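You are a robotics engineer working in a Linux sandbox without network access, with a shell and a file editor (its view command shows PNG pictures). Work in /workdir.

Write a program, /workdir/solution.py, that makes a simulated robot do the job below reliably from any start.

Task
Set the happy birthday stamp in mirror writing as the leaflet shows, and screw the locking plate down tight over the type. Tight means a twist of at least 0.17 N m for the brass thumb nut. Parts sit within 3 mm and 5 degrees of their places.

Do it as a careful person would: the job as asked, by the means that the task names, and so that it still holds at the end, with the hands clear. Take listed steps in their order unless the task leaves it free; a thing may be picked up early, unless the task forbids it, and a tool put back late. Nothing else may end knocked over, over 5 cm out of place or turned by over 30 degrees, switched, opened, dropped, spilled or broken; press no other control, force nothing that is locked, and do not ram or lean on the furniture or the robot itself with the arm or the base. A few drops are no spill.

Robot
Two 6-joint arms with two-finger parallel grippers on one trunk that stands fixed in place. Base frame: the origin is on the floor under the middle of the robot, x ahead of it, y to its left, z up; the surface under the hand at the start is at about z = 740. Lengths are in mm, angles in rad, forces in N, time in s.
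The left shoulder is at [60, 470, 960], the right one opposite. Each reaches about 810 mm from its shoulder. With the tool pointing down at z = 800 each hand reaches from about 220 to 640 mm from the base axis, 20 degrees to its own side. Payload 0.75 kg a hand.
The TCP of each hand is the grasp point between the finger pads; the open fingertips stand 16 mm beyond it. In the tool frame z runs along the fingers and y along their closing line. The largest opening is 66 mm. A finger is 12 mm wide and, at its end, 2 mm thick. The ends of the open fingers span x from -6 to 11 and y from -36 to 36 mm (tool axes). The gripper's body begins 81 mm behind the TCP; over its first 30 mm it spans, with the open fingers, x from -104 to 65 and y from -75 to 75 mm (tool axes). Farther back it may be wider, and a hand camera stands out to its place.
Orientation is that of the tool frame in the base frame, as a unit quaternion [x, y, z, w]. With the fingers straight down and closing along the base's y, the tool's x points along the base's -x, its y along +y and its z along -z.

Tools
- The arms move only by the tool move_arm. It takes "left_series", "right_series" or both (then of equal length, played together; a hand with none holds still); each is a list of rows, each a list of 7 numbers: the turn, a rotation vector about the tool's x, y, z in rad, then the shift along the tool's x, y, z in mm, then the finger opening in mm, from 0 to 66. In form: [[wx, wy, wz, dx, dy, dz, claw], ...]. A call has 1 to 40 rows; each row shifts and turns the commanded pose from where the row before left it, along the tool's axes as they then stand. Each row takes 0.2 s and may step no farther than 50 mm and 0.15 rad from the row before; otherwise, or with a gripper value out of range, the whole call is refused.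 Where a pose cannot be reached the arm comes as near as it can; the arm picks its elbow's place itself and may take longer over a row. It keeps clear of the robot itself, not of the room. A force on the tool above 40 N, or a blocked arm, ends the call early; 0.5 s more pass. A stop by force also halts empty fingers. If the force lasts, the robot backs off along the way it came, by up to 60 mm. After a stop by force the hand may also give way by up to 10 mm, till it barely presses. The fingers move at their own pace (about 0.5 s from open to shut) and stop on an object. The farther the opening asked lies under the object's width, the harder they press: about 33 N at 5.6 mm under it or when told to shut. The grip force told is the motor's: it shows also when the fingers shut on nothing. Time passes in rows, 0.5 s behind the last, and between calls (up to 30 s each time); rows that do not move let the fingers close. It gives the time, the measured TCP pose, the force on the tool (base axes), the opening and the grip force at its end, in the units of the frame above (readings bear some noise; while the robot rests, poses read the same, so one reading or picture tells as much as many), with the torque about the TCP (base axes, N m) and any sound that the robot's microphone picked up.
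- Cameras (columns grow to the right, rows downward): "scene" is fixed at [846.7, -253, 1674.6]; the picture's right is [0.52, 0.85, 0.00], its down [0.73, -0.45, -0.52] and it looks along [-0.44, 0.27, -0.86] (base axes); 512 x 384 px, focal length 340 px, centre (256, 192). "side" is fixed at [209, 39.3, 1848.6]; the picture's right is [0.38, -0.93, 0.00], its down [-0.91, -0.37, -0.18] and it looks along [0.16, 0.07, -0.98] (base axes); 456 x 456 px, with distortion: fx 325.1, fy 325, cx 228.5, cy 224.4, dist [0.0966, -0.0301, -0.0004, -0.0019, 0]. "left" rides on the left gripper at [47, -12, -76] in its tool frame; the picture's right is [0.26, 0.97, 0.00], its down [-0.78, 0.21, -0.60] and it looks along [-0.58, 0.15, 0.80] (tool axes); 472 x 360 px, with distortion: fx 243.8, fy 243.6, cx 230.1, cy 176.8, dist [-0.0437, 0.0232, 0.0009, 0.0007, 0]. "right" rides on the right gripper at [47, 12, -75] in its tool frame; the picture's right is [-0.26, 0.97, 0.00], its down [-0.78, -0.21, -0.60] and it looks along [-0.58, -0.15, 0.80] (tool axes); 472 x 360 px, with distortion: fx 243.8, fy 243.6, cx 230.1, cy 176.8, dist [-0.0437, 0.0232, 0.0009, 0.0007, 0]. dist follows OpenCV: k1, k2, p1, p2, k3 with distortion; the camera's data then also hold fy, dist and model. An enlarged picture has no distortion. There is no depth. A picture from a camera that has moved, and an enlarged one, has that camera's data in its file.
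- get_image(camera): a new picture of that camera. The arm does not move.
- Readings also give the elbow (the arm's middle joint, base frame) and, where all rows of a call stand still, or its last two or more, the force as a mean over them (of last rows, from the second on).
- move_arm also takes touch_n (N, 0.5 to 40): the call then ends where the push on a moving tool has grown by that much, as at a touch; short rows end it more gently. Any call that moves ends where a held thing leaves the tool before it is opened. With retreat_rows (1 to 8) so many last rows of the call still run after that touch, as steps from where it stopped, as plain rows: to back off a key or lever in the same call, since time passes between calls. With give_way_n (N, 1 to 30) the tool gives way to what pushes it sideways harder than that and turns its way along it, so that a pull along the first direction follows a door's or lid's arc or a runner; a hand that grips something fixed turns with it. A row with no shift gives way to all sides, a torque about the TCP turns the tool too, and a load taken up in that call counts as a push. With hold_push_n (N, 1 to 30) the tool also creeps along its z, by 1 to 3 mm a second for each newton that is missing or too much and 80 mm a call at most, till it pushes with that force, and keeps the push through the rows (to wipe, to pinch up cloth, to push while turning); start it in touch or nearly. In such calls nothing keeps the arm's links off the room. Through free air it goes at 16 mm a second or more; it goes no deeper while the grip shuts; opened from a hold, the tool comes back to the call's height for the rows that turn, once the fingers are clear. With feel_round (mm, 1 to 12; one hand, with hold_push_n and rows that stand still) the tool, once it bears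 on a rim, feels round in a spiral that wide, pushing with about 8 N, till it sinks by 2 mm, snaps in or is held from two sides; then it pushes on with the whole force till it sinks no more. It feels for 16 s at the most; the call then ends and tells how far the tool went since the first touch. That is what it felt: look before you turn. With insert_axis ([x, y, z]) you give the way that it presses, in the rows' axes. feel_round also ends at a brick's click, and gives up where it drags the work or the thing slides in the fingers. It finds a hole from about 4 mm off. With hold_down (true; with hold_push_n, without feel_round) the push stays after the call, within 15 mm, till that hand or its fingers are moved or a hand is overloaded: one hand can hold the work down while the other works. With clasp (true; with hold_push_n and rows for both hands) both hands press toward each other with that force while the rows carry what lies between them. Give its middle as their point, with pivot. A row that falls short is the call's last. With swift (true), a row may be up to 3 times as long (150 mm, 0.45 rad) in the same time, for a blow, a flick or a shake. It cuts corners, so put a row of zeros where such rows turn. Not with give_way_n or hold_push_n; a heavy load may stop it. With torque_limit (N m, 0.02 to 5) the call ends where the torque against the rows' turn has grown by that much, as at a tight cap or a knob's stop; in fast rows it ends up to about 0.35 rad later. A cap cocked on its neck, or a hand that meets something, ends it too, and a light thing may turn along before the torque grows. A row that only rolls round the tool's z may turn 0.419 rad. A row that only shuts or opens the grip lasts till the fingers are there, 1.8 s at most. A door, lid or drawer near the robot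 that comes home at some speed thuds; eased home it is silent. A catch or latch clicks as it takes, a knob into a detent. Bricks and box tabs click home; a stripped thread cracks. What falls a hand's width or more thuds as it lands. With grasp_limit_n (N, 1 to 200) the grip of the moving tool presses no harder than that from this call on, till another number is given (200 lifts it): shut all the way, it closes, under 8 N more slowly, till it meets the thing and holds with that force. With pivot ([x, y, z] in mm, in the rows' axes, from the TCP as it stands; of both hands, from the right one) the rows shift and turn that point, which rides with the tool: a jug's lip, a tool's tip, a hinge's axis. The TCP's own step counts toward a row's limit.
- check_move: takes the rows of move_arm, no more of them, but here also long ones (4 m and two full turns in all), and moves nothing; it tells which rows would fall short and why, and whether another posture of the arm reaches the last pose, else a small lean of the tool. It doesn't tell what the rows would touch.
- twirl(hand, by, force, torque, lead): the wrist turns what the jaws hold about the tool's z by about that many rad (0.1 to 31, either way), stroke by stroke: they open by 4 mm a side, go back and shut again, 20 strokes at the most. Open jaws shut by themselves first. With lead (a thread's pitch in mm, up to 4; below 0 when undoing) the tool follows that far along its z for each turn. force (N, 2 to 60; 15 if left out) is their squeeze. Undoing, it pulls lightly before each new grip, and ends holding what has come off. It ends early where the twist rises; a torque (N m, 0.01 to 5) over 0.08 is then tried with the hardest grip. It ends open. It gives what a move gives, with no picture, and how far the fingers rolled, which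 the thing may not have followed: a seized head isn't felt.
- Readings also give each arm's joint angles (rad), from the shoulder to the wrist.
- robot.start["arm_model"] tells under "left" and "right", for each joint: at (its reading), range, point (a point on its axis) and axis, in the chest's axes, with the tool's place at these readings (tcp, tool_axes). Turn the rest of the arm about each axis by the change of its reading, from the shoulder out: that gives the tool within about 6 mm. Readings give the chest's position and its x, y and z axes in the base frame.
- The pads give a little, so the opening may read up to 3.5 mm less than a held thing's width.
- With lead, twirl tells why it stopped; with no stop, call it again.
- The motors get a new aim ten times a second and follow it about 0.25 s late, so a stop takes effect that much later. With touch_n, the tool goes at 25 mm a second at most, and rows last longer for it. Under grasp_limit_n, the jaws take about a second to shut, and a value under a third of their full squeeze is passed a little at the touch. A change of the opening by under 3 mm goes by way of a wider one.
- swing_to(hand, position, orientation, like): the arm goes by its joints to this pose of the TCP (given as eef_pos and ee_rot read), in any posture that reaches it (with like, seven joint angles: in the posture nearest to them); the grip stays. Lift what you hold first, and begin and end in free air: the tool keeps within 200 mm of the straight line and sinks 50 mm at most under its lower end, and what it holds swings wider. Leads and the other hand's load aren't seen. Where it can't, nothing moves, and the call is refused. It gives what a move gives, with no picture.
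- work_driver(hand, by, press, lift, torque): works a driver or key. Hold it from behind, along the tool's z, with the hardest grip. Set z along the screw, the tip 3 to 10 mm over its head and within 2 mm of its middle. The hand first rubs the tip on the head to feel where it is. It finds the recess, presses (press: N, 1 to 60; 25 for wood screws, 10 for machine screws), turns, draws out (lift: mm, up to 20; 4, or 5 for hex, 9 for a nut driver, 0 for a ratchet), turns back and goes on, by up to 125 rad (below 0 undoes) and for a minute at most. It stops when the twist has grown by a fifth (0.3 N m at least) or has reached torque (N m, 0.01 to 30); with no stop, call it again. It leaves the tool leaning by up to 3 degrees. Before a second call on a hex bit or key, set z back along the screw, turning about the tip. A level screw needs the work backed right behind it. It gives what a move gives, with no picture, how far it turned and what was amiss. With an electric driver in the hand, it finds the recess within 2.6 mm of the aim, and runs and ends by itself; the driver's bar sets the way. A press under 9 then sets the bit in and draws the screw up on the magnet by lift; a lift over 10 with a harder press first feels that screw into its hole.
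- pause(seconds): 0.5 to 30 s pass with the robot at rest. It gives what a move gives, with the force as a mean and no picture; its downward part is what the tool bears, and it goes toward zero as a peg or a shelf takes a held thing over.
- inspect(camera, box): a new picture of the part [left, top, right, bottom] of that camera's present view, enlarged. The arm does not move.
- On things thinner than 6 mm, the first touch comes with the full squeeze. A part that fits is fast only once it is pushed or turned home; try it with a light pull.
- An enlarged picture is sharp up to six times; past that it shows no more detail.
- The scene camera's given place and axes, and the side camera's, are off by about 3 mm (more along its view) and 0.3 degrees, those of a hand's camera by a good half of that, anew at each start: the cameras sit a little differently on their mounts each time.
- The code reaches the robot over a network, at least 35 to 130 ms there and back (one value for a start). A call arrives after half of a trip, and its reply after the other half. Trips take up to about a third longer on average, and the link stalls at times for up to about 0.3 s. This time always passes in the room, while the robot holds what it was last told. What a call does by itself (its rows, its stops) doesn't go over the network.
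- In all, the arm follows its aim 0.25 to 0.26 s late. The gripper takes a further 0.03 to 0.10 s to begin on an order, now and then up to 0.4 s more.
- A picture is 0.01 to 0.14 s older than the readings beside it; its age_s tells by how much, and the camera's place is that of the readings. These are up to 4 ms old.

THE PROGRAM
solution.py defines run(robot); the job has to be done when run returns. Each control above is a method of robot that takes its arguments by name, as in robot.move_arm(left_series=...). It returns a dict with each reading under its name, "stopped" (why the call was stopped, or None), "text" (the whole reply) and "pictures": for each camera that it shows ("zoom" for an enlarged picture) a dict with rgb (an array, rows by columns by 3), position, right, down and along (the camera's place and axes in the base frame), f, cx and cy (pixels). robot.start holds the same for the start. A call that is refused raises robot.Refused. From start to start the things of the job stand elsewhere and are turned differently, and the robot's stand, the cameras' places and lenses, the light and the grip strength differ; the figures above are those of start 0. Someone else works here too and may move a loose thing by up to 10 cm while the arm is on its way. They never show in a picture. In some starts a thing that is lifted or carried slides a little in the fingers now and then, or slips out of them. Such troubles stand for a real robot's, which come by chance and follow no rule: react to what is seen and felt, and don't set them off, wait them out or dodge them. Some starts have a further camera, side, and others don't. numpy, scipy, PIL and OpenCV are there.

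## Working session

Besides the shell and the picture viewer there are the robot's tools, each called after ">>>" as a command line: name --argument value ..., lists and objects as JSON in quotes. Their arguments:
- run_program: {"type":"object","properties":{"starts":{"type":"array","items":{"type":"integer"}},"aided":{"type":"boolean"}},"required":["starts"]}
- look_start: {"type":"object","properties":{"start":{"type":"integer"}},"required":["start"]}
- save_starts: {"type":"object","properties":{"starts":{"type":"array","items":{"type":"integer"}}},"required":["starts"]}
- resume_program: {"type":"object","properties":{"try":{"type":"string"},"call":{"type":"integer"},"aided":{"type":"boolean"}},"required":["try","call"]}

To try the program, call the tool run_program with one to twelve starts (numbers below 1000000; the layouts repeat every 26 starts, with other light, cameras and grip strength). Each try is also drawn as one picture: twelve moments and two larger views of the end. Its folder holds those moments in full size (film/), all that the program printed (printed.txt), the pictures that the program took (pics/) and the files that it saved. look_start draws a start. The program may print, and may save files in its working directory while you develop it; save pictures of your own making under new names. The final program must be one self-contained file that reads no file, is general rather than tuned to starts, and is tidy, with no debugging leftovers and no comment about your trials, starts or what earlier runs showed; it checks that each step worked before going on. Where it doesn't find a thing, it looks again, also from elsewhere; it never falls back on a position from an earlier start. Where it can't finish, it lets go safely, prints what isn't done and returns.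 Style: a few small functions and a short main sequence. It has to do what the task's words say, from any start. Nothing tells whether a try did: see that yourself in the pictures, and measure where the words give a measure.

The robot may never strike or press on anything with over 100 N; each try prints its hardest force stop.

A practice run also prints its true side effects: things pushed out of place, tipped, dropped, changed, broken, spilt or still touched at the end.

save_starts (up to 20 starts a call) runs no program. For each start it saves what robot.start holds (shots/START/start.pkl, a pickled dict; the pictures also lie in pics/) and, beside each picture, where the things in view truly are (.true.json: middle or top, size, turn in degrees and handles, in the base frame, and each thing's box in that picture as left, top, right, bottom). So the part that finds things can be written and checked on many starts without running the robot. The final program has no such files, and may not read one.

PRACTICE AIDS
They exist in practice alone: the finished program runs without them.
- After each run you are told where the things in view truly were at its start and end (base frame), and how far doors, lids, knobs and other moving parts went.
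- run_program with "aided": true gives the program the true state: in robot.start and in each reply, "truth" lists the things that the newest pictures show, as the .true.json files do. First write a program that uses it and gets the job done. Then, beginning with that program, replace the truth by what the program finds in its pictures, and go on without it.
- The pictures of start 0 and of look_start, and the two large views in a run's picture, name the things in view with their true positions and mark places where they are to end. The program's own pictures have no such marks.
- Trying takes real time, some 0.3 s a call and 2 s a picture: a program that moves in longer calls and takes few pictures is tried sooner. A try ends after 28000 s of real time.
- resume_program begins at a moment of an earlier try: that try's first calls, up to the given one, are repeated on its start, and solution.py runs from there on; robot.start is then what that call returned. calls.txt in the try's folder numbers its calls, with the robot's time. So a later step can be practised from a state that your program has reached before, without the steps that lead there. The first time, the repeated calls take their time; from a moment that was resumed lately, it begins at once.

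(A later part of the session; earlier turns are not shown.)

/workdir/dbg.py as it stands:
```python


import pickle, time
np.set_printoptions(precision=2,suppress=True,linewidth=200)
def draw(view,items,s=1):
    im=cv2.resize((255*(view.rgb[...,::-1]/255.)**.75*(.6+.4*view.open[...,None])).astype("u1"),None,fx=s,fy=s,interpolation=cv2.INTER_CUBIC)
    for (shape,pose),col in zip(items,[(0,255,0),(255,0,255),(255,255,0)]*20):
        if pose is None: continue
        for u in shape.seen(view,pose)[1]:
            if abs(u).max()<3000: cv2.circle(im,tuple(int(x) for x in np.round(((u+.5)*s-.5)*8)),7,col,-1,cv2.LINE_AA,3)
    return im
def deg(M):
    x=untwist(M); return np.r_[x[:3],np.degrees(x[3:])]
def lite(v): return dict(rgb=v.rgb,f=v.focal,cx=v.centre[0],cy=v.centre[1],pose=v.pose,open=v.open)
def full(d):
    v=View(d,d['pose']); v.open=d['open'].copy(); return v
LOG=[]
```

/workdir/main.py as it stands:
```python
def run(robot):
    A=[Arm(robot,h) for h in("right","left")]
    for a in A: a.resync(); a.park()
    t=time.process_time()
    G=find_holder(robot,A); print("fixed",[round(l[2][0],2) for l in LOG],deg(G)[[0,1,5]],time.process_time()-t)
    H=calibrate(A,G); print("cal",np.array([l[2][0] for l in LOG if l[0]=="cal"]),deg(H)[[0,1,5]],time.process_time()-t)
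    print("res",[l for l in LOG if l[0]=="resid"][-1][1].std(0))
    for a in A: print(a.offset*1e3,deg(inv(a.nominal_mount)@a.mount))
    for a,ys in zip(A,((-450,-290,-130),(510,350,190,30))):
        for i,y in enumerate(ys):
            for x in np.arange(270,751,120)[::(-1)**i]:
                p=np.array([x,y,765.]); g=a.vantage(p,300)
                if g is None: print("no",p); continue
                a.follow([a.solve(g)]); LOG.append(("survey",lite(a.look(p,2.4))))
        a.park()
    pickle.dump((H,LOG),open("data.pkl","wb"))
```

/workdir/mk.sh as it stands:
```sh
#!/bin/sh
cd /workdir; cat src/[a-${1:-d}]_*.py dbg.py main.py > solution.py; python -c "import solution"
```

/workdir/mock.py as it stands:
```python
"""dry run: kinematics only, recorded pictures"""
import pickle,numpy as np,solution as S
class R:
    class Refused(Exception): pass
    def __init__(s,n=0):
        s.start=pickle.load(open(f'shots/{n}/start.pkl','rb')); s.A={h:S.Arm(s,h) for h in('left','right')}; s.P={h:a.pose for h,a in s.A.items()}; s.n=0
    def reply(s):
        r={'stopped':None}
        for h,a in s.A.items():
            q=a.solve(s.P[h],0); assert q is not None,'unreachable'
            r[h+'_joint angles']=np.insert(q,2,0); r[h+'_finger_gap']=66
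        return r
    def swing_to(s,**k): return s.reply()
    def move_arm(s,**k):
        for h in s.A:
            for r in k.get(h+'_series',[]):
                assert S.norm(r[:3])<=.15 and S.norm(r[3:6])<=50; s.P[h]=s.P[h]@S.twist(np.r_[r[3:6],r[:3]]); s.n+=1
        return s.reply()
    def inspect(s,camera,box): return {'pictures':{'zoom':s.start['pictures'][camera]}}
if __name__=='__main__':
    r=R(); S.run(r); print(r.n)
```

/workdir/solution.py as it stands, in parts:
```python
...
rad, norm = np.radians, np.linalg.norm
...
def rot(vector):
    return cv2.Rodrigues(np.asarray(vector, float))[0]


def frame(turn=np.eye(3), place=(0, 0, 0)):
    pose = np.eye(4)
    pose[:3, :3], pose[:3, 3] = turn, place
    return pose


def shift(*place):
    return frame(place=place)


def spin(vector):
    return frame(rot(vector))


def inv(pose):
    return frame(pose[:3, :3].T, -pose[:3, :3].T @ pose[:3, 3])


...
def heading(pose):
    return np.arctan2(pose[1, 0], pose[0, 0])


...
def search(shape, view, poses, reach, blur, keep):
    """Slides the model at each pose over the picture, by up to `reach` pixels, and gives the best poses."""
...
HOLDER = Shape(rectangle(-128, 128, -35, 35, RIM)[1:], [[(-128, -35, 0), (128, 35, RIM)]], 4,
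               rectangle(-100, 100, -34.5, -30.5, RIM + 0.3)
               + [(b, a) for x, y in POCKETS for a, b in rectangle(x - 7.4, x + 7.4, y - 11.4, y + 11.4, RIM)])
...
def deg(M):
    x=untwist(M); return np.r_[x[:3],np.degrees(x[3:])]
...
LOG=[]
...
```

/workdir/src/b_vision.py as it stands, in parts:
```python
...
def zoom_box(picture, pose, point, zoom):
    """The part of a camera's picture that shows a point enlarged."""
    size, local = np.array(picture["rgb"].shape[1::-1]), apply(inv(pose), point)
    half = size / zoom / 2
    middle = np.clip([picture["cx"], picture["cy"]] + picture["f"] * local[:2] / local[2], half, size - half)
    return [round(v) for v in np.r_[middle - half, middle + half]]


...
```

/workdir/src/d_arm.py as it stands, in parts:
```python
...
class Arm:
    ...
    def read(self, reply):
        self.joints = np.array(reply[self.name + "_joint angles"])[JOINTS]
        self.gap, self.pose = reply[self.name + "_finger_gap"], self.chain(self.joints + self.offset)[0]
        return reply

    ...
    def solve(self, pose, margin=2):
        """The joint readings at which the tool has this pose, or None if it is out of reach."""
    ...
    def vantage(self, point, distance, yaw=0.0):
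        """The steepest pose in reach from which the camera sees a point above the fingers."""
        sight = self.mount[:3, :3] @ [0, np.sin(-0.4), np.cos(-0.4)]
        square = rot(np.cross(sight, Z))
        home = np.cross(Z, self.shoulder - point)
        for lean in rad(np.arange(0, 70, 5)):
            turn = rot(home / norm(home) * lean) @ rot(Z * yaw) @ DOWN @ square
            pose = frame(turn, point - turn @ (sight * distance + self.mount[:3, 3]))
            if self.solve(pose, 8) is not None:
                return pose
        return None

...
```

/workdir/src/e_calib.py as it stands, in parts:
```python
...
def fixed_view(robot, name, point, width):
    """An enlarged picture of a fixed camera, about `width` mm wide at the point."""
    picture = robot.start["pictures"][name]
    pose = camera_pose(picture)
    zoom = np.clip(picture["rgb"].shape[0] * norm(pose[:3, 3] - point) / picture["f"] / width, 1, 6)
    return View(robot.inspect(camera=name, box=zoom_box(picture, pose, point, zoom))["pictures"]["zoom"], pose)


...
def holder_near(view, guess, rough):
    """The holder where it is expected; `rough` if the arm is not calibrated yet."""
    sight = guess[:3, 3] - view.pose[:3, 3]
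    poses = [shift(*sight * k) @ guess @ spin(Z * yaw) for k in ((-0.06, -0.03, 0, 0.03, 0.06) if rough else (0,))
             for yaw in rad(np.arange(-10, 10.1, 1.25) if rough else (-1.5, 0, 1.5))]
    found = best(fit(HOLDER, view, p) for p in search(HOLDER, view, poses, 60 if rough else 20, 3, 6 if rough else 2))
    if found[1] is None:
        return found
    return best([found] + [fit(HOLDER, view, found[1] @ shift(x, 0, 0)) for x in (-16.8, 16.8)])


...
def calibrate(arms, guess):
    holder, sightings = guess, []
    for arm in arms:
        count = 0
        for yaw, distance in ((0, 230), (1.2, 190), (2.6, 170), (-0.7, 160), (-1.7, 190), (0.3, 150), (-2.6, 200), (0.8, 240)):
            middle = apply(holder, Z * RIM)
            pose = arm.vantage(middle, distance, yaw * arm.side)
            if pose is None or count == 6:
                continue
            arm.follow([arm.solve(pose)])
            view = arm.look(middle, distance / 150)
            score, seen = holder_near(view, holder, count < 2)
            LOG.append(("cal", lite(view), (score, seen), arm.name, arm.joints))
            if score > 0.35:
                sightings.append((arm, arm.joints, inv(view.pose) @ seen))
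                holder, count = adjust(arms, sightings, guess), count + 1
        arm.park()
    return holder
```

View /workdir/v/a.png

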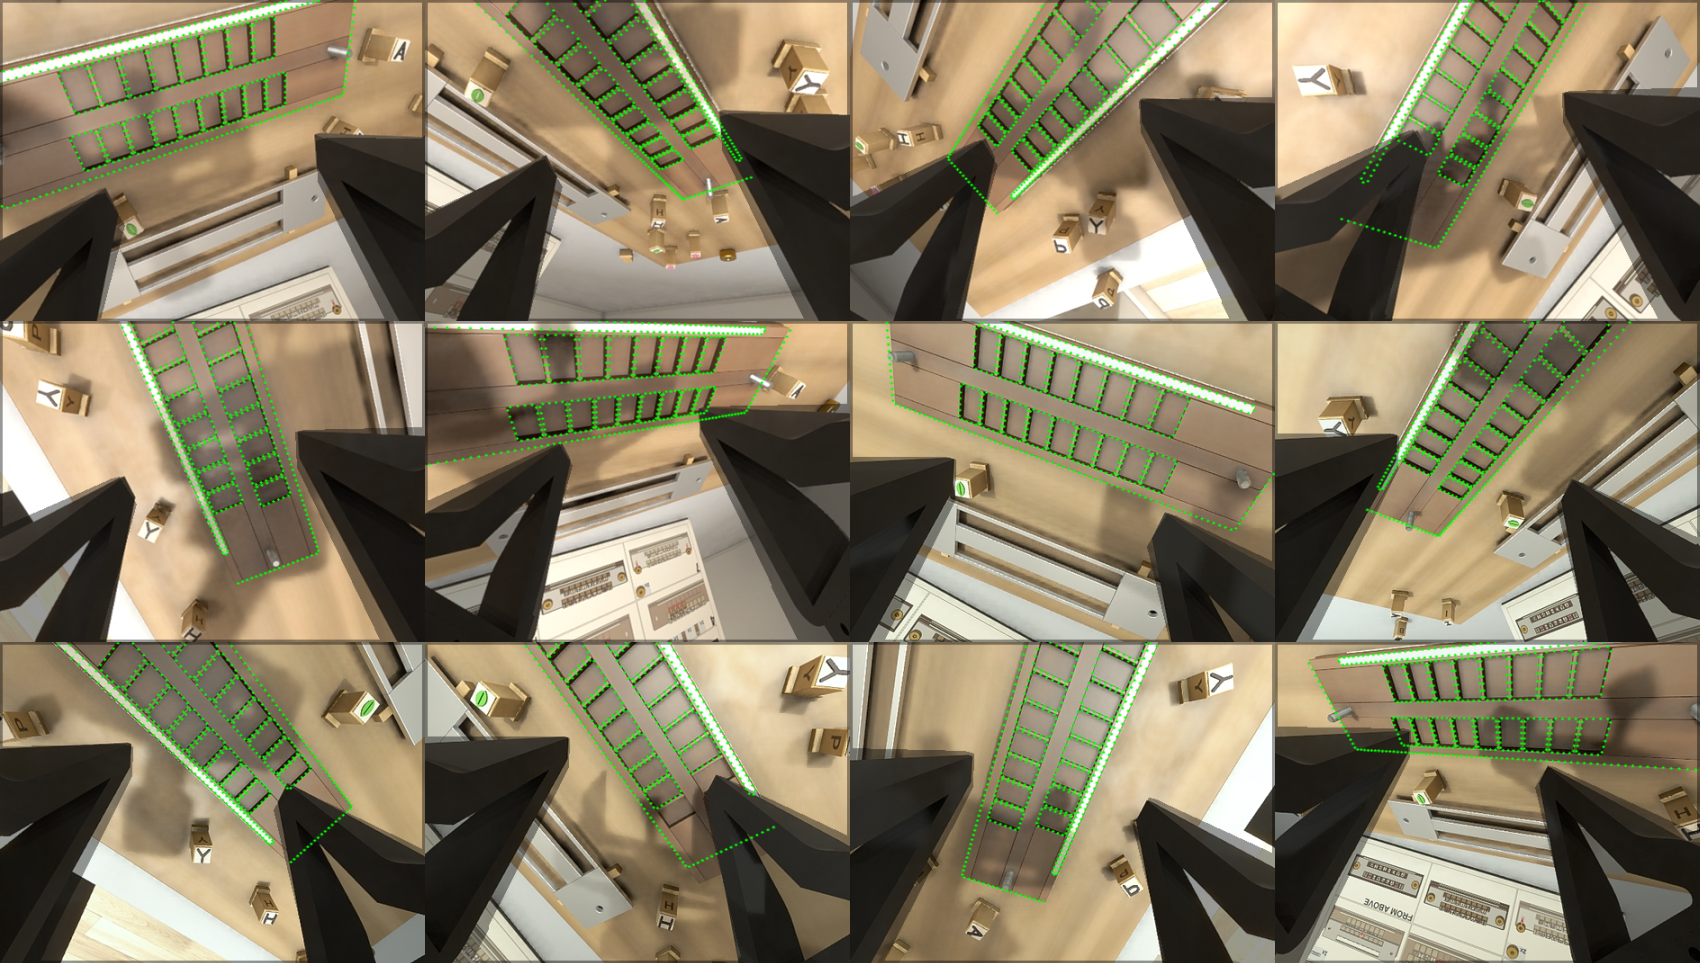

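View /workdir/v/b.png

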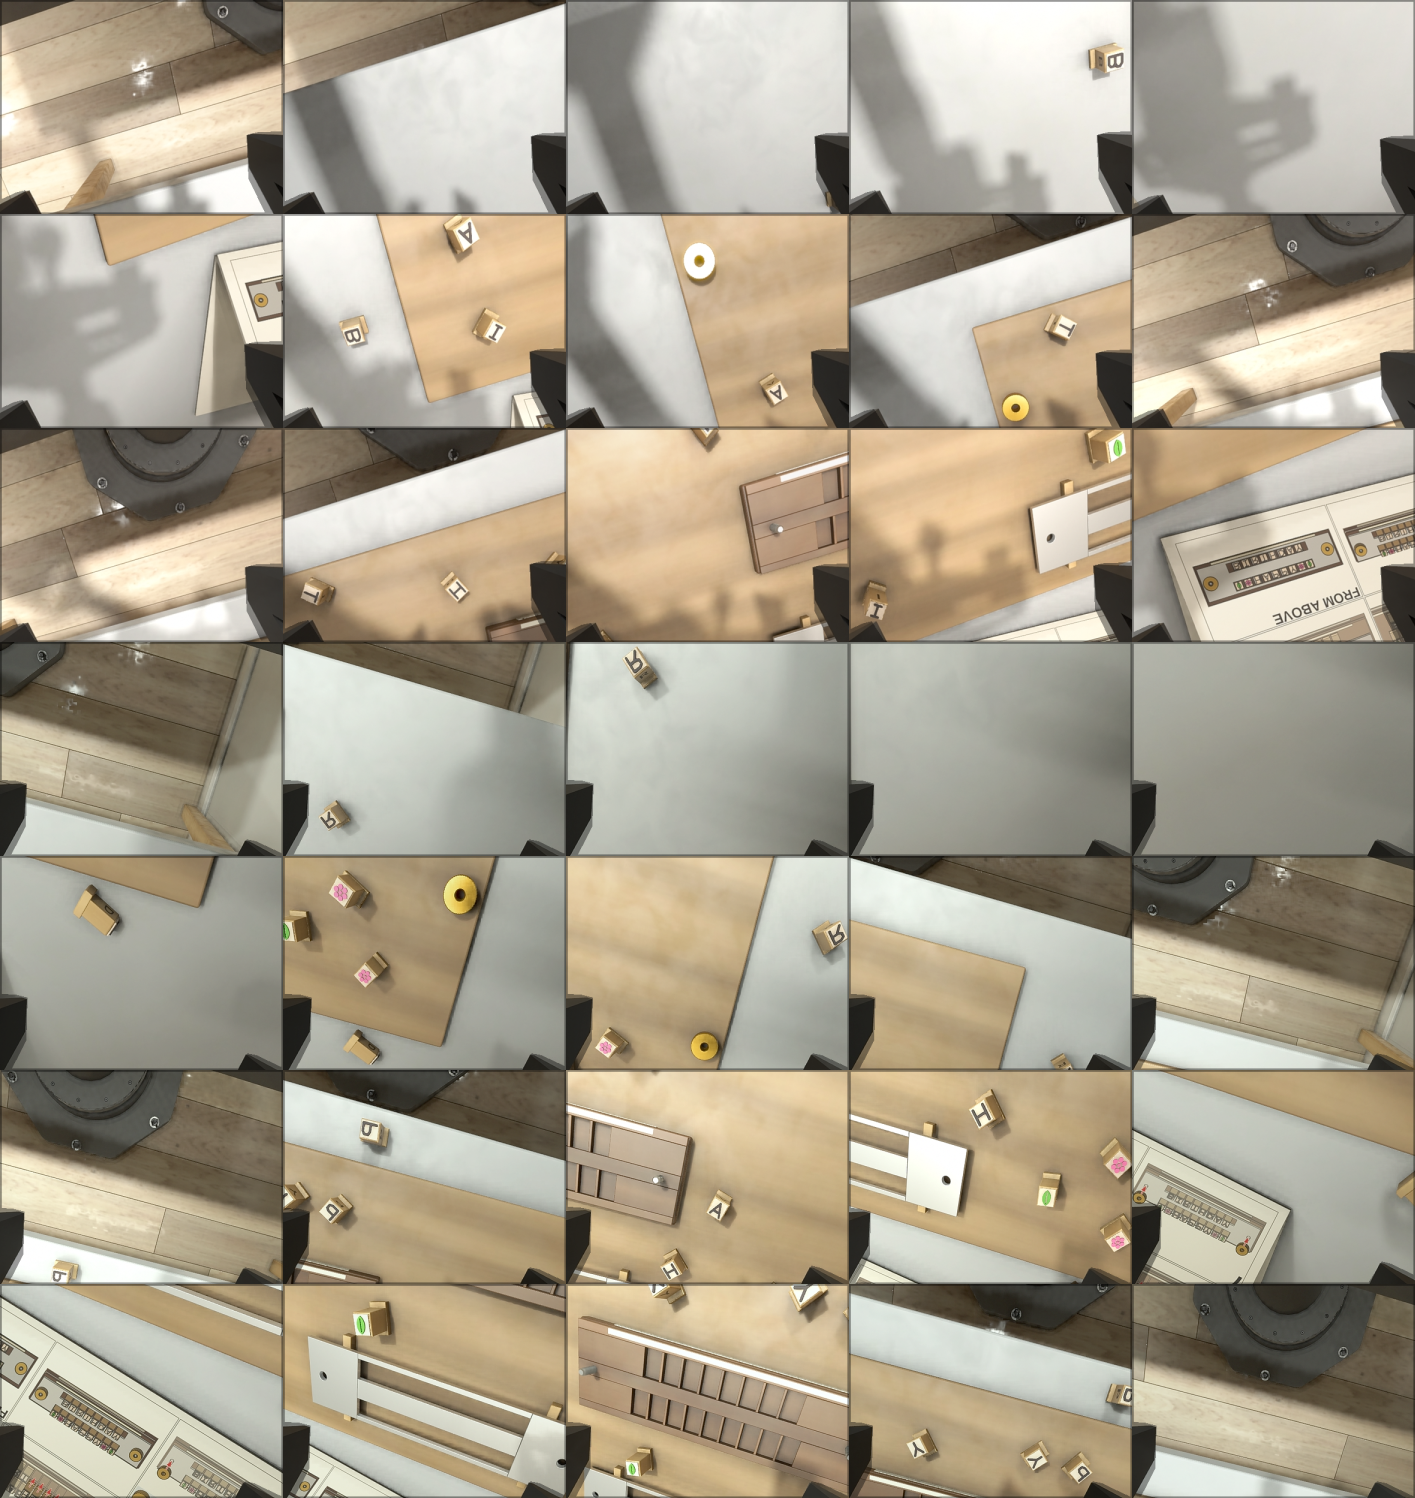

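```bash
cd /workdir; python - <<'E'
s=open('src/d_arm.py').read()
a=s.index('        sight = self.mount'); b=s.index('            if self.solve(pose, 8)')
s=s[:a]+'''        home = np.cross(Z, self.shoulder - point)
        for lean in rad(np.arange(0, 70, 5)):
            turn = rot(home / norm(home) * lean) @ rot(Z * yaw) @ np.array([Y, X, -Z])
            pose = frame(turn, point) @ shift(0, 0, -distance) @ spin(-0.4 * X) @ inv(self.mount)
'''+s[b:]
open('src/d_arm.py','w').write(s)
s=open('src/e_calib.py').read()
s=s.replace("    if found[1] is None:\n        return found","    if found[1] is None or not rough:\n        return found")
s=s.replace("for yaw, distance in ((0, 230), (1.2, 190), (2.6, 170), (-0.7, 160), (-1.7, 190), (0.3, 150), (-2.6, 200), (0.8, 240)):",
"for yaw, distance in ((0, 230), (0.3, 180), (1.5, 170), (2.9, 190), (-0.6, 150), (-1.7, 170), (-2.8, 190), (0.8, 240)):")
s=s.replace("yaw * arm.side)","heading(holder) % np.pi - np.pi / 2 + yaw * arm.side)").replace("distance / 150)","distance / 160)")
s=s.replace("search(HOLDER, view, poses, 60 if rough else 20, 3,","search(HOLDER, view, poses, 60 if rough else 16, 3,")
open('src/e_calib.py','w').write(s)
s=open('main.py').read()
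s=s.replace("np.arange(270,751,120)","np.arange(290,771,115)").replace('print("fixed",[round(l[2][0],2) for l in LOG],deg(G)[[0,1,5]],time.process_time()-t)','print("fixed",np.array([l[2][0] for l in LOG]),deg(G)[[0,1,5]])')
s=s.replace("print(a.offset*1e3,deg(inv(a.nominal_mount)@a.mount))","print((a.offset*1e3).round(),(a.mount-a.nominal_mount)[:3,3])")
open('main.py','w').write(s)
E
./mk.sh e; python - <<'E'
import solution as S, mock, numpy as np
r=mock.R(); A=list(r.A.values())[::-1]
for a,ys in zip(A,((-450,-130),(510,30))):
    for i,y in enumerate(ys):
        o=[]
        for x in np.arange(290,751,115):
            p=np.array([x,y,765.]); g=a.vantage(p,300); o.append(None if g is None else g[:3,3].round())
        print(y,*o)
print(g)
E
```

```text
-450 [ 320. -450.  980.] [ 435. -450.  980.] [ 550. -450.  980.] [ 608. -452.  981.] [ 668. -453.  966.]
-130 [ 320. -130.  980.] [ 435. -130.  980.] [ 504. -163.  979.] [ 584. -177.  971.] [ 650. -194.  947.]
510 [319. 509. 980.] [434. 509. 980.] [549. 509. 980.] [607. 505. 980.] [668. 502. 965.]
30 [319.  29. 980.] [411.  58. 980.] [495.  80. 974.] [563. 106. 954.] [645. 114. 934.]
[[ -0.85   0.36   0.39 644.6 ]
 [  0.2    0.89  -0.4  114.29]
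 [ -0.49  -0.26  -0.83 934.35]
 [  0.     0.     0.     1.  ]]
```

>>> run_program --starts '[26,28,29,35,36,38,41,42]'

```text
start 26: the program crashed; ended at 52 s after 16 calls; force stops 0; side effects: none; picture: runs/015_start26/film.png
truly, at the start (base frame, mm): greeting stamp holder middle [410.0, -15.0, 768.0], turned -90.0 degrees; leaf type middle [345.0, 86.0, 766.0], turned -137.0 degrees; flower type middle [418.0, 324.0, 766.0], turned 56.0 degrees; letter h type middle [508.0, 321.0, 766.0], turned 2.0 degrees; letter a type middle [450.0, 377.0, 757.0], turned 92.0 degrees; letter p type middle [286.0, -76.0, 766.0], turned 42.0 degrees; letter p type middle [339.0, -137.0, 766.0], turned 25.0 degrees; letter y type middle [323.0, -293.0, 766.0], turned -84.0 degrees; flower type middle [400.0, 162.0, 766.0], turned 42.0 degrees; leaf type middle [628.0, 224.0, 755.0], turned -82.0 degrees; letter b type middle [504.0, -262.0, 766.0], turned 144.0 degrees; letter i type middle [481.0, -119.0, 766.0], turned -117.0 degrees; letter r type middle [250.0, 247.0, 757.0], turned 103.0 degrees; letter t type middle [497.0, 137.0, 766.0], turned 172.0 degrees; letter h type middle [281.0, -127.0, 766.0], turned 63.0 degrees; letter d type middle [284.0, 67.0, 766.0], turned 171.0 degrees
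truly, at the end (base frame, mm): greeting stamp holder middle [410.0, -15.0, 768.0], turned -90.0 degrees; leaf type middle [345.0, 86.0, 766.0], turned -137.0 degrees; flower type middle [418.0, 324.0, 766.0], turned 56.0 degrees; letter h type middle [508.0, 321.0, 766.0], turned 2.0 degrees; letter a type middle [450.0, 377.0, 757.0], turned 92.0 degrees; letter p type middle [286.0, -76.0, 766.0], turned 42.0 degrees; letter p type middle [339.0, -137.0, 766.0], turned 25.0 degrees; letter y type middle [323.0, -293.0, 766.0], turned -84.0 degrees; flower type middle [400.0, 162.0, 766.0], turned 42.0 degrees; leaf type middle [628.0, 224.0, 755.0], turned -82.0 degrees; letter b type middle [504.0, -262.0, 766.0], turned 144.0 degrees; letter i type middle [481.0, -119.0, 766.0], turned -117.0 degrees; letter r type middle [250.0, 247.0, 757.0], turned 103.0 degrees; letter t type middle [497.0, 137.0, 766.0], turned 172.0 degrees; letter h type middle [281.0, -127.0, 766.0], turned 63.0 degrees; letter d type middle [284.0, 67.0, 766.0], turned 171.0 degrees
fixed [0.28 0.67] [409.85 -16.91 -90.15]
Traceback (most recent call last):
  File "solution.py", line 510, in run
    H=calibrate(A,G); print("cal",np.array([l[2][0] for l in LOG if l[0]=="cal"]),deg(H)[[0,1,5]],time.process_time()-t)
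  File "solution.py", line 480, in calibrate
    view = arm.look(middle, distance / 160)
  File "solution.py", line 383, in look
    reply = self.robot.inspect(camera=self.name, box=zoom_box(self.lens, camera, point, zoom))
Refused: -31 is not a number from 0 to 472

start 28: the program crashed; ended at 49 s after 16 calls; force stops 0; side effects: none; picture: runs/015_start28/film.png
truly, at the start (base frame, mm): greeting stamp holder middle [460.0, 35.0, 768.0], turned -90.0 degrees; leaf type middle [347.0, 275.0, 766.0], turned 169.0 degrees; flower type middle [546.0, 333.0, 766.0], turned -41.0 degrees; letter h type middle [339.0, 211.0, 766.0], turned -34.0 degrees; letter a type middle [391.0, 453.0, 757.0], turned -160.0 degrees; letter p type middle [556.0, -269.0, 766.0], turned 146.0 degrees; letter p type middle [337.0, 92.0, 766.0], turned 82.0 degrees; letter y type middle [344.0, -194.0, 766.0], turned 56.0 degrees; flower type middle [518.0, -32.0, 766.0], turned 13.0 degrees; leaf type middle [511.0, 433.0, 757.0], turned -103.0 degrees; letter b type middle [413.0, -317.0, 757.0], turned -73.0 degrees; letter i type middle [536.0, 26.0, 766.0], turned 105.0 degrees; letter r type middle [607.0, 284.0, 766.0], turned 25.0 degrees; letter t type middle [303.0, -45.0, 757.0], turned 55.0 degrees; letter h type middle [548.0, -170.0, 766.0], turned -23.0 degrees; letter d type middle [390.0, 166.0, 766.0], turned -65.0 degrees
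truly, at the end (base frame, mm): greeting stamp holder middle [460.0, 35.0, 768.0], turned -90.0 degrees; leaf type middle [347.0, 275.0, 766.0], turned 169.0 degrees; flower type middle [546.0, 333.0, 766.0], turned -41.0 degrees; letter h type middle [339.0, 211.0, 766.0], turned -34.0 degrees; letter a type middle [391.0, 453.0, 757.0], turned -160.0 degrees; letter p type middle [556.0, -269.0, 766.0], turned 146.0 degrees; letter p type middle [337.0, 92.0, 766.0], turned 82.0 degrees; letter y type middle [344.0, -194.0, 766.0], turned 56.0 degrees; flower type middle [518.0, -32.0, 766.0], turned 13.0 degrees; leaf type middle [511.0, 433.0, 757.0], turned -103.0 degrees; letter b type middle [413.0, -317.0, 757.0], turned -73.0 degrees; letter i type middle [536.0, 26.0, 766.0], turned 105.0 degrees; letter r type middle [607.0, 284.0, 766.0], turned 25.0 degrees; letter t type middle [303.0, -45.0, 757.0], turned 55.0 degrees; letter h type middle [548.0, -170.0, 766.0], turned -23.0 degrees; letter d type middle [390.0, 166.0, 766.0], turned -65.0 degrees
fixed [0.64 0.71] [465.18  40.03 -90.09]
Traceback (most recent call last):
  File "solution.py", line 510, in run
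    H=calibrate(A,G); print("cal",np.array([l[2][0] for l in LOG if l[0]=="cal"]),deg(H)[[0,1,5]],time.process_time()-t)
  File "solution.py", line 480, in calibrate
    view = arm.look(middle, distance / 160)
  File "solution.py", line 383, in look
    reply = self.robot.inspect(camera=self.name, box=zoom_box(self.lens, camera, point, zoom))
Refused: -31 is not a number from 0 to 472

start 29: the program crashed; ended at 41 s after 16 calls; force stops 0; side effects: none; picture: runs/015_start29/film.png
truly, at the start (base frame, mm): greeting stamp holder middle [460.0, 35.0, 768.0], turned -90.0 degrees; leaf type middle [552.0, 221.0, 766.0], turned 177.0 degrees; flower type middle [546.0, 335.0, 766.0], turned -180.0 degrees; letter h type middle [376.0, 148.0, 766.0], turned -53.0 degrees; letter a type middle [360.0, 435.0, 757.0], turned 30.0 degrees; letter p type middle [502.0, -206.0, 766.0], turned -110.0 degrees; letter p type middle [304.0, 186.0, 757.0], turned -25.0 degrees; letter y type middle [470.0, -297.0, 766.0], turned -168.0 degrees; flower type middle [642.0, 289.0, 766.0], turned -138.0 degrees; leaf type middle [365.0, 30.0, 766.0], turned -25.0 degrees; letter b type middle [299.0, -228.0, 757.0], turned -51.0 degrees; letter i type middle [434.0, -162.0, 766.0], turned -40.0 degrees; letter r type middle [559.0, 283.0, 766.0], turned 61.0 degrees; letter t type middle [518.0, -250.0, 766.0], turned 24.0 degrees; letter h type middle [403.0, -345.0, 757.0], turned -26.0 degrees; letter d type middle [478.0, 214.0, 766.0], turned -9.0 degrees
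truly, at the end (base frame, mm): greeting stamp holder middle [460.0, 35.0, 768.0], turned -90.0 degrees; leaf type middle [552.0, 221.0, 766.0], turned 177.0 degrees; flower type middle [546.0, 335.0, 766.0], turned -180.0 degrees; letter h type middle [376.0, 148.0, 766.0], turned -53.0 degrees; letter a type middle [360.0, 435.0, 757.0], turned 30.0 degrees; letter p type middle [502.0, -206.0, 766.0], turned -110.0 degrees; letter p type middle [304.0, 186.0, 757.0], turned -25.0 degrees; letter y type middle [470.0, -297.0, 766.0], turned -168.0 degrees; flower type middle [642.0, 289.0, 766.0], turned -138.0 degrees; leaf type middle [365.0, 30.0, 766.0], turned -25.0 degrees; letter b type middle [299.0, -228.0, 757.0], turned -51.0 degrees; letter i type middle [434.0, -162.0, 766.0], turned -40.0 degrees; letter r type middle [559.0, 283.0, 766.0], turned 61.0 degrees; letter t type middle [518.0, -250.0, 766.0], turned 24.0 degrees; letter h type middle [403.0, -345.0, 757.0], turned -26.0 degrees; letter d type middle [478.0, 214.0, 766.0], turned -9.0 degrees
fixed [0.71 0.62] [465.87  38.13 -89.76]
Traceback (most recent call last):
  File "solution.py", line 510, in run
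    H=calibrate(A,G); print("cal",np.array([l[2][0] for l in LOG if l[0]=="cal"]),deg(H)[[0,1,5]],time.process_time()-t)
  File "solution.py", line 480, in calibrate
    view = arm.look(middle, distance / 160)
  File "solution.py", line 383, in look
    reply = self.robot.inspect(camera=self.name, box=zoom_box(self.lens, camera, point, zoom))
Refused: -31 is not a number from 0 to 472

start 35: the program crashed; ended at 50 s after 16 calls; force stops 0; side effects: none; picture: runs/015_start35/film.png
truly, at the start (base frame, mm): greeting stamp holder middle [422.0, 3.0, 768.0], turned 92.0 degrees; leaf type middle [264.0, 130.0, 757.0], turned -85.0 degrees; flower type middle [352.0, 206.0, 766.0], turned 121.0 degrees; letter h type middle [480.0, 248.0, 766.0], turned 162.0 degrees; letter a type middle [548.0, 197.0, 766.0], turned 147.0 degrees; letter p type middle [343.0, -386.0, 757.0], turned 31.0 degrees; letter p type middle [317.0, 363.0, 757.0], turned 76.0 degrees; letter y type middle [299.0, -71.0, 766.0], turned 5.0 degrees; flower type middle [489.0, 322.0, 766.0], turned -5.0 degrees; leaf type middle [583.0, 144.0, 766.0], turned 137.0 degrees; letter b type middle [293.0, -129.0, 766.0], turned -33.0 degrees; letter i type middle [317.0, -220.0, 766.0], turned -61.0 degrees; letter r type middle [507.0, 191.0, 766.0], turned 116.0 degrees; letter t type middle [467.0, -352.0, 766.0], turned 33.0 degrees; letter h type middle [332.0, -116.0, 766.0], turned -166.0 degrees; letter d type middle [253.0, 252.0, 747.0], turned -4.0 degrees
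truly, at the end (base frame, mm): greeting stamp holder middle [422.0, 3.0, 768.0], turned 92.0 degrees; leaf type middle [264.0, 130.0, 757.0], turned -85.0 degrees; flower type middle [352.0, 206.0, 766.0], turned 121.0 degrees; letter h type middle [480.0, 248.0, 766.0], turned 162.0 degrees; letter a type middle [548.0, 197.0, 766.0], turned 147.0 degrees; letter p type middle [343.0, -386.0, 757.0], turned 31.0 degrees; letter p type middle [317.0, 363.0, 757.0], turned 76.0 degrees; letter y type middle [299.0, -71.0, 766.0], turned 5.0 degrees; flower type middle [489.0, 322.0, 766.0], turned -5.0 degrees; leaf type middle [583.0, 144.0, 766.0], turned 137.0 degrees; letter b type middle [293.0, -129.0, 766.0], turned -33.0 degrees; letter i type middle [317.0, -220.0, 766.0], turned -61.0 degrees; letter r type middle [507.0, 191.0, 766.0], turned 116.0 degrees; letter t type middle [467.0, -352.0, 766.0], turned 33.0 degrees; letter h type middle [332.0, -116.0, 766.0], turned -166.0 degrees; letter d type middle [253.0, 252.0, 747.0], turned -4.0 degrees
fixed [0.78 0.66] [420.75   4.76  91.91]
Traceback (most recent call last):
  File "solution.py", line 510, in run
    H=calibrate(A,G); print("cal",np.array([l[2][0] for l in LOG if l[0]=="cal"]),deg(H)[[0,1,5]],time.process_time()-t)
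  File "solution.py", line 480, in calibrate
    view = arm.look(middle, distance / 160)
  File "solution.py", line 383, in look
    reply = self.robot.inspect(camera=self.name, box=zoom_box(self.lens, camera, point, zoom))
Refused: -31 is not a number from 0 to 472

start 36: the program crashed; ended at 50 s after 16 calls; force stops 0; side effects: none; picture: runs/015_start36/film.png
truly, at the start (base frame, mm): greeting stamp holder middle [460.0, -15.0, 768.0], turned -90.0 degrees; leaf type middle [554.0, 359.0, 757.0], turned 5.0 degrees; flower type middle [602.0, 175.0, 766.0], turned -86.0 degrees; letter h type middle [629.0, 278.0, 766.0], turned -125.0 degrees; letter a type middle [470.0, 155.0, 766.0], turned -32.0 degrees; letter p type middle [434.0, -225.0, 766.0], turned 56.0 degrees; letter p type middle [564.0, 196.0, 766.0], turned -105.0 degrees; letter y type middle [359.0, -71.0, 766.0], turned -29.0 degrees; flower type middle [342.0, 359.0, 749.0], turned 178.0 degrees; leaf type middle [321.0, 375.0, 757.0], turned -120.0 degrees; letter b type middle [351.0, -121.0, 766.0], turned -88.0 degrees; letter i type middle [392.0, 71.0, 766.0], turned -10.0 degrees; letter r type middle [642.0, 204.0, 766.0], turned 3.0 degrees; letter t type middle [368.0, -387.0, 747.0], turned -29.0 degrees; letter h type middle [628.0, -208.0, 766.0], turned 16.0 degrees; letter d type middle [447.0, 368.0, 757.0], turned 148.0 degrees
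truly, at the end (base frame, mm): greeting stamp holder middle [460.0, -15.0, 768.0], turned -90.0 degrees; leaf type middle [554.0, 359.0, 757.0], turned 5.0 degrees; flower type middle [602.0, 175.0, 766.0], turned -86.0 degrees; letter h type middle [629.0, 278.0, 766.0], turned -125.0 degrees; letter a type middle [470.0, 155.0, 766.0], turned -32.0 degrees; letter p type middle [434.0, -225.0, 766.0], turned 56.0 degrees; letter p type middle [564.0, 196.0, 766.0], turned -105.0 degrees; letter y type middle [359.0, -71.0, 766.0], turned -29.0 degrees; flower type middle [342.0, 359.0, 749.0], turned 178.0 degrees; leaf type middle [321.0, 375.0, 757.0], turned -120.0 degrees; letter b type middle [351.0, -121.0, 766.0], turned -88.0 degrees; letter i type middle [392.0, 71.0, 766.0], turned -10.0 degrees; letter r type middle [642.0, 204.0, 766.0], turned 3.0 degrees; letter t type middle [368.0, -387.0, 747.0], turned -29.0 degrees; letter h type middle [628.0, -208.0, 766.0], turned 16.0 degrees; letter d type middle [447.0, 368.0, 757.0], turned 148.0 degrees
fixed [0.7  0.72] [457.81  -9.23 -89.72]
Traceback (most recent call last):
  File "solution.py", line 510, in run
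    H=calibrate(A,G); print("cal",np.array([l[2][0] for l in LOG if l[0]=="cal"]),deg(H)[[0,1,5]],time.process_time()-t)
  File "solution.py", line 480, in calibrate
    view = arm.look(middle, distance / 160)
  File "solution.py", line 383, in look
    reply = self.robot.inspect(camera=self.name, box=zoom_box(self.lens, camera, point, zoom))
Refused: -31 is not a number from 0 to 472

start 38: the program crashed; ended at 52 s after 16 calls; force stops 0; side effects: none; picture: runs/015_start38/film.png
truly, at the start (base frame, mm): greeting stamp holder middle [416.0, -36.0, 768.0], turned -40.0 degrees; leaf type middle [335.0, 193.0, 766.0], turned 137.0 degrees; flower type middle [382.0, 170.0, 766.0], turned -16.0 degrees; letter h type middle [583.0, 297.0, 766.0], turned -108.0 degrees; letter a type middle [420.0, 317.0, 766.0], turned -71.0 degrees; letter p type middle [606.0, -235.0, 766.0], turned 129.0 degrees; letter p type middle [506.0, 320.0, 766.0], turned 100.0 degrees; letter y type middle [627.0, -180.0, 766.0], turned -152.0 degrees; flower type middle [629.0, 249.0, 766.0], turned 162.0 degrees; leaf type middle [586.0, 143.0, 766.0], turned -154.0 degrees; letter b type middle [332.0, -258.0, 766.0], turned 147.0 degrees; letter i type middle [394.0, -193.0, 766.0], turned 74.0 degrees; letter r type middle [633.0, 158.0, 766.0], turned 79.0 degrees; letter t type middle [496.0, -337.0, 766.0], turned -145.0 degrees; letter h type middle [517.0, -277.0, 766.0], turned 99.0 degrees; letter d type middle [557.0, 337.0, 757.0], turned 112.0 degrees
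truly, at the end (base frame, mm): greeting stamp holder middle [416.0, -36.0, 768.0], turned -40.0 degrees; leaf type middle [335.0, 193.0, 766.0], turned 137.0 degrees; flower type middle [382.0, 170.0, 766.0], turned -16.0 degrees; letter h type middle [583.0, 297.0, 766.0], turned -108.0 degrees; letter a type middle [420.0, 317.0, 766.0], turned -71.0 degrees; letter p type middle [606.0, -235.0, 766.0], turned 129.0 degrees; letter p type middle [506.0, 320.0, 766.0], turned 100.0 degrees; letter y type middle [627.0, -180.0, 766.0], turned -152.0 degrees; flower type middle [629.0, 249.0, 766.0], turned 162.0 degrees; leaf type middle [586.0, 143.0, 766.0], turned -154.0 degrees; letter b type middle [332.0, -258.0, 766.0], turned 147.0 degrees; letter i type middle [394.0, -193.0, 766.0], turned 74.0 degrees; letter r type middle [633.0, 158.0, 766.0], turned 79.0 degrees; letter t type middle [496.0, -337.0, 766.0], turned -145.0 degrees; letter h type middle [517.0, -277.0, 766.0], turned 99.0 degrees; letter d type middle [557.0, 337.0, 757.0], turned 112.0 degrees
fixed [0.71 0.65] [410.03 -39.6  -39.94]
Traceback (most recent call last):
  File "solution.py", line 510, in run
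    H=calibrate(A,G); print("cal",np.array([l[2][0] for l in LOG if l[0]=="cal"]),deg(H)[[0,1,5]],time.process_time()-t)
  File "solution.py", line 480, in calibrate
    view = arm.look(middle, distance / 160)
  File "solution.py", line 383, in look
    reply = self.robot.inspect(camera=self.name, box=zoom_box(self.lens, camera, point, zoom))
Refused: -31 is not a number from 0 to 472

start 41: the program crashed; ended at 50 s after 16 calls; force stops 0; side effects: none; picture: runs/015_start41/film.png
truly, at the start (base frame, mm): greeting stamp holder middle [482.0, 100.0, 768.0], turned 88.0 degrees; leaf type middle [380.0, 319.0, 766.0], turned 57.0 degrees; flower type middle [347.0, 197.0, 766.0], turned 89.0 degrees; letter h type middle [300.0, 71.0, 757.0], turned -144.0 degrees; letter a type middle [391.0, 204.0, 766.0], turned -114.0 degrees; letter p type middle [363.0, -74.0, 766.0], turned -115.0 degrees; letter p type middle [617.0, 354.0, 757.0], turned -73.0 degrees; letter y type middle [632.0, -197.0, 766.0], turned -125.0 degrees; flower type middle [365.0, 104.0, 766.0], turned -69.0 degrees; leaf type middle [532.0, 402.0, 757.0], turned 153.0 degrees; letter b type middle [615.0, -273.0, 766.0], turned -11.0 degrees; letter i type middle [430.0, -351.0, 766.0], turned 71.0 degrees; letter r type middle [403.0, 396.0, 757.0], turned 15.0 degrees; letter t type middle [304.0, -82.0, 757.0], turned -165.0 degrees; letter h type middle [571.0, -326.0, 766.0], turned -92.0 degrees; letter d type middle [558.0, 203.0, 766.0], turned 76.0 degrees
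truly, at the end (base frame, mm): greeting stamp holder middle [482.0, 100.0, 768.0], turned 88.0 degrees; leaf type middle [380.0, 319.0, 766.0], turned 57.0 degrees; flower type middle [347.0, 197.0, 766.0], turned 89.0 degrees; letter h type middle [300.0, 71.0, 757.0], turned -144.0 degrees; letter a type middle [391.0, 204.0, 766.0], turned -114.0 degrees; letter p type middle [363.0, -74.0, 766.0], turned -115.0 degrees; letter p type middle [617.0, 354.0, 757.0], turned -73.0 degrees; letter y type middle [632.0, -197.0, 766.0], turned -125.0 degrees; flower type middle [365.0, 104.0, 766.0], turned -69.0 degrees; leaf type middle [532.0, 402.0, 757.0], turned 153.0 degrees; letter b type middle [615.0, -273.0, 766.0], turned -11.0 degrees; letter i type middle [430.0, -351.0, 766.0], turned 71.0 degrees; letter r type middle [403.0, 396.0, 757.0], turned 15.0 degrees; letter t type middle [304.0, -82.0, 757.0], turned -165.0 degrees; letter h type middle [571.0, -326.0, 766.0], turned -92.0 degrees; letter d type middle [558.0, 203.0, 766.0], turned 76.0 degrees
fixed [0.77 0.71] [484.3  103.62  87.89]
Traceback (most recent call last):
  File "solution.py", line 510, in run
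    H=calibrate(A,G); print("cal",np.array([l[2][0] for l in LOG if l[0]=="cal"]),deg(H)[[0,1,5]],time.process_time()-t)
  File "solution.py", line 480, in calibrate
    view = arm.look(middle, distance / 160)
  File "solution.py", line 383, in look
    reply = self.robot.inspect(camera=self.name, box=zoom_box(self.lens, camera, point, zoom))
Refused: -31 is not a number from 0 to 472

start 42: the program crashed; ended at 50 s after 16 calls; force stops 0; side effects: none; picture: runs/015_start42/film.png
truly, at the start (base frame, mm): greeting stamp holder middle [410.0, -15.0, 768.0], turned -90.0 degrees; leaf type middle [253.0, 103.0, 747.0], turned 42.0 degrees; flower type middle [248.0, 44.0, 747.0], turned -165.0 degrees; letter h type middle [381.0, 363.0, 757.0], turned 37.0 degrees; letter a type middle [372.0, 178.0, 766.0], turned -57.0 degrees; letter p type middle [525.0, -309.0, 766.0], turned -74.0 degrees; letter p type middle [484.0, -54.0, 766.0], turned 5.0 degrees; letter y type middle [263.0, -225.0, 757.0], turned -105.0 degrees; flower type middle [527.0, 186.0, 766.0], turned -101.0 degrees; leaf type middle [284.0, -31.0, 766.0], turned -35.0 degrees; letter b type middle [332.0, -81.0, 766.0], turned 19.0 degrees; letter i type middle [441.0, -257.0, 766.0], turned 84.0 degrees; letter r type middle [390.0, 249.0, 766.0], turned -10.0 degrees; letter t type middle [526.0, -254.0, 766.0], turned -154.0 degrees; letter h type middle [484.0, -217.0, 766.0], turned -119.0 degrees; letter d type middle [452.0, 204.0, 766.0], turned -80.0 degrees
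truly, at the end (base frame, mm): greeting stamp holder middle [410.0, -15.0, 768.0], turned -90.0 degrees; leaf type middle [253.0, 103.0, 747.0], turned 42.0 degrees; flower type middle [248.0, 44.0, 747.0], turned -165.0 degrees; letter h type middle [381.0, 363.0, 757.0], turned 37.0 degrees; letter a type middle [372.0, 178.0, 766.0], turned -57.0 degrees; letter p type middle [525.0, -309.0, 766.0], turned -74.0 degrees; letter p type middle [484.0, -54.0, 766.0], turned 5.0 degrees; letter y type middle [263.0, -225.0, 757.0], turned -105.0 degrees; flower type middle [527.0, 186.0, 766.0], turned -101.0 degrees; leaf type middle [284.0, -31.0, 766.0], turned -35.0 degrees; letter b type middle [332.0, -81.0, 766.0], turned 19.0 degrees; letter i type middle [441.0, -257.0, 766.0], turned 84.0 degrees; letter r type middle [390.0, 249.0, 766.0], turned -10.0 degrees; letter t type middle [526.0, -254.0, 766.0], turned -154.0 degrees; letter h type middle [484.0, -217.0, 766.0], turned -119.0 degrees; letter d type middle [452.0, 204.0, 766.0], turned -80.0 degrees
fixed [0.75 0.72] [413.18 -15.63 -90.07]
Traceback (most recent call last):
  File "solution.py", line 510, in run
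    H=calibrate(A,G); print("cal",np.array([l[2][0] for l in LOG if l[0]=="cal"]),deg(H)[[0,1,5]],time.process_time()-t)
  File "solution.py", line 480, in calibrate
    view = arm.look(middle, distance / 160)
  File "solution.py", line 383, in look
    reply = self.robot.inspect(camera=self.name, box=zoom_box(self.lens, camera, point, zoom))
Refused: -31 is not a number from 0 to 472
```

```bash
cd /workdir; sed -i 's|    half = size / zoom / 2|    half = size / np.clip(zoom, 1, 6) / 2|' src/b_vision.py
sed -i 's|    zoom = np.clip(picture\["rgb"\].shape\[0\] \* norm(pose\[:3, 3\] - point) / picture\["f"\] / width, 1, 6)|    zoom = picture["rgb"].shape[0] * norm(pose[:3, 3] - point) / picture["f"] / width|' src/e_calib.py
python - <<'E'
s=open('mock.py').read()
s=s.replace("def inspect(s,camera,box): return {'pictures':{'zoom':s.start['pictures'][camera]}}","""def inspect(s,camera,box):
        p=s.start['pictures'][camera]; assert min(box)>=0 and box[2]<=p['rgb'].shape[1] and box[3]<=p['rgb'].shape[0],box
        return {'pictures':{'zoom':p}}""")
open('mock.py','w').write(s)
s=open('main.py').read()
s=s.replace("""    print("res",[l for l in LOG if l[0]=="resid"][-1][1].std(0))""","""    print("res",[l[1].std(0) for l in LOG if l[0]=="resid"][-1:])""")
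open('main.py','w').write(s)
E
./mk.sh e; timeout 500 python mock.py 2>&1 | tail -5; rm -f data.pkl; rm -rf runs/013* runs/015* runs/011* runs/010*
```

```text
cal [0.34 0.09 0.13 0.23 0.1  0.11 0.09 0.09 0.16 0.08 0.12 0.16 0.07 0.1  0.05 0.04] [404.79 -13.64 -90.1 ] 14.676050853
res []
[0. 0. 0. 0. 0. 0.] [0. 0. 0.]
[0. 0. 0. 0. 0. 0.] [0. 0. 0.]
652
```

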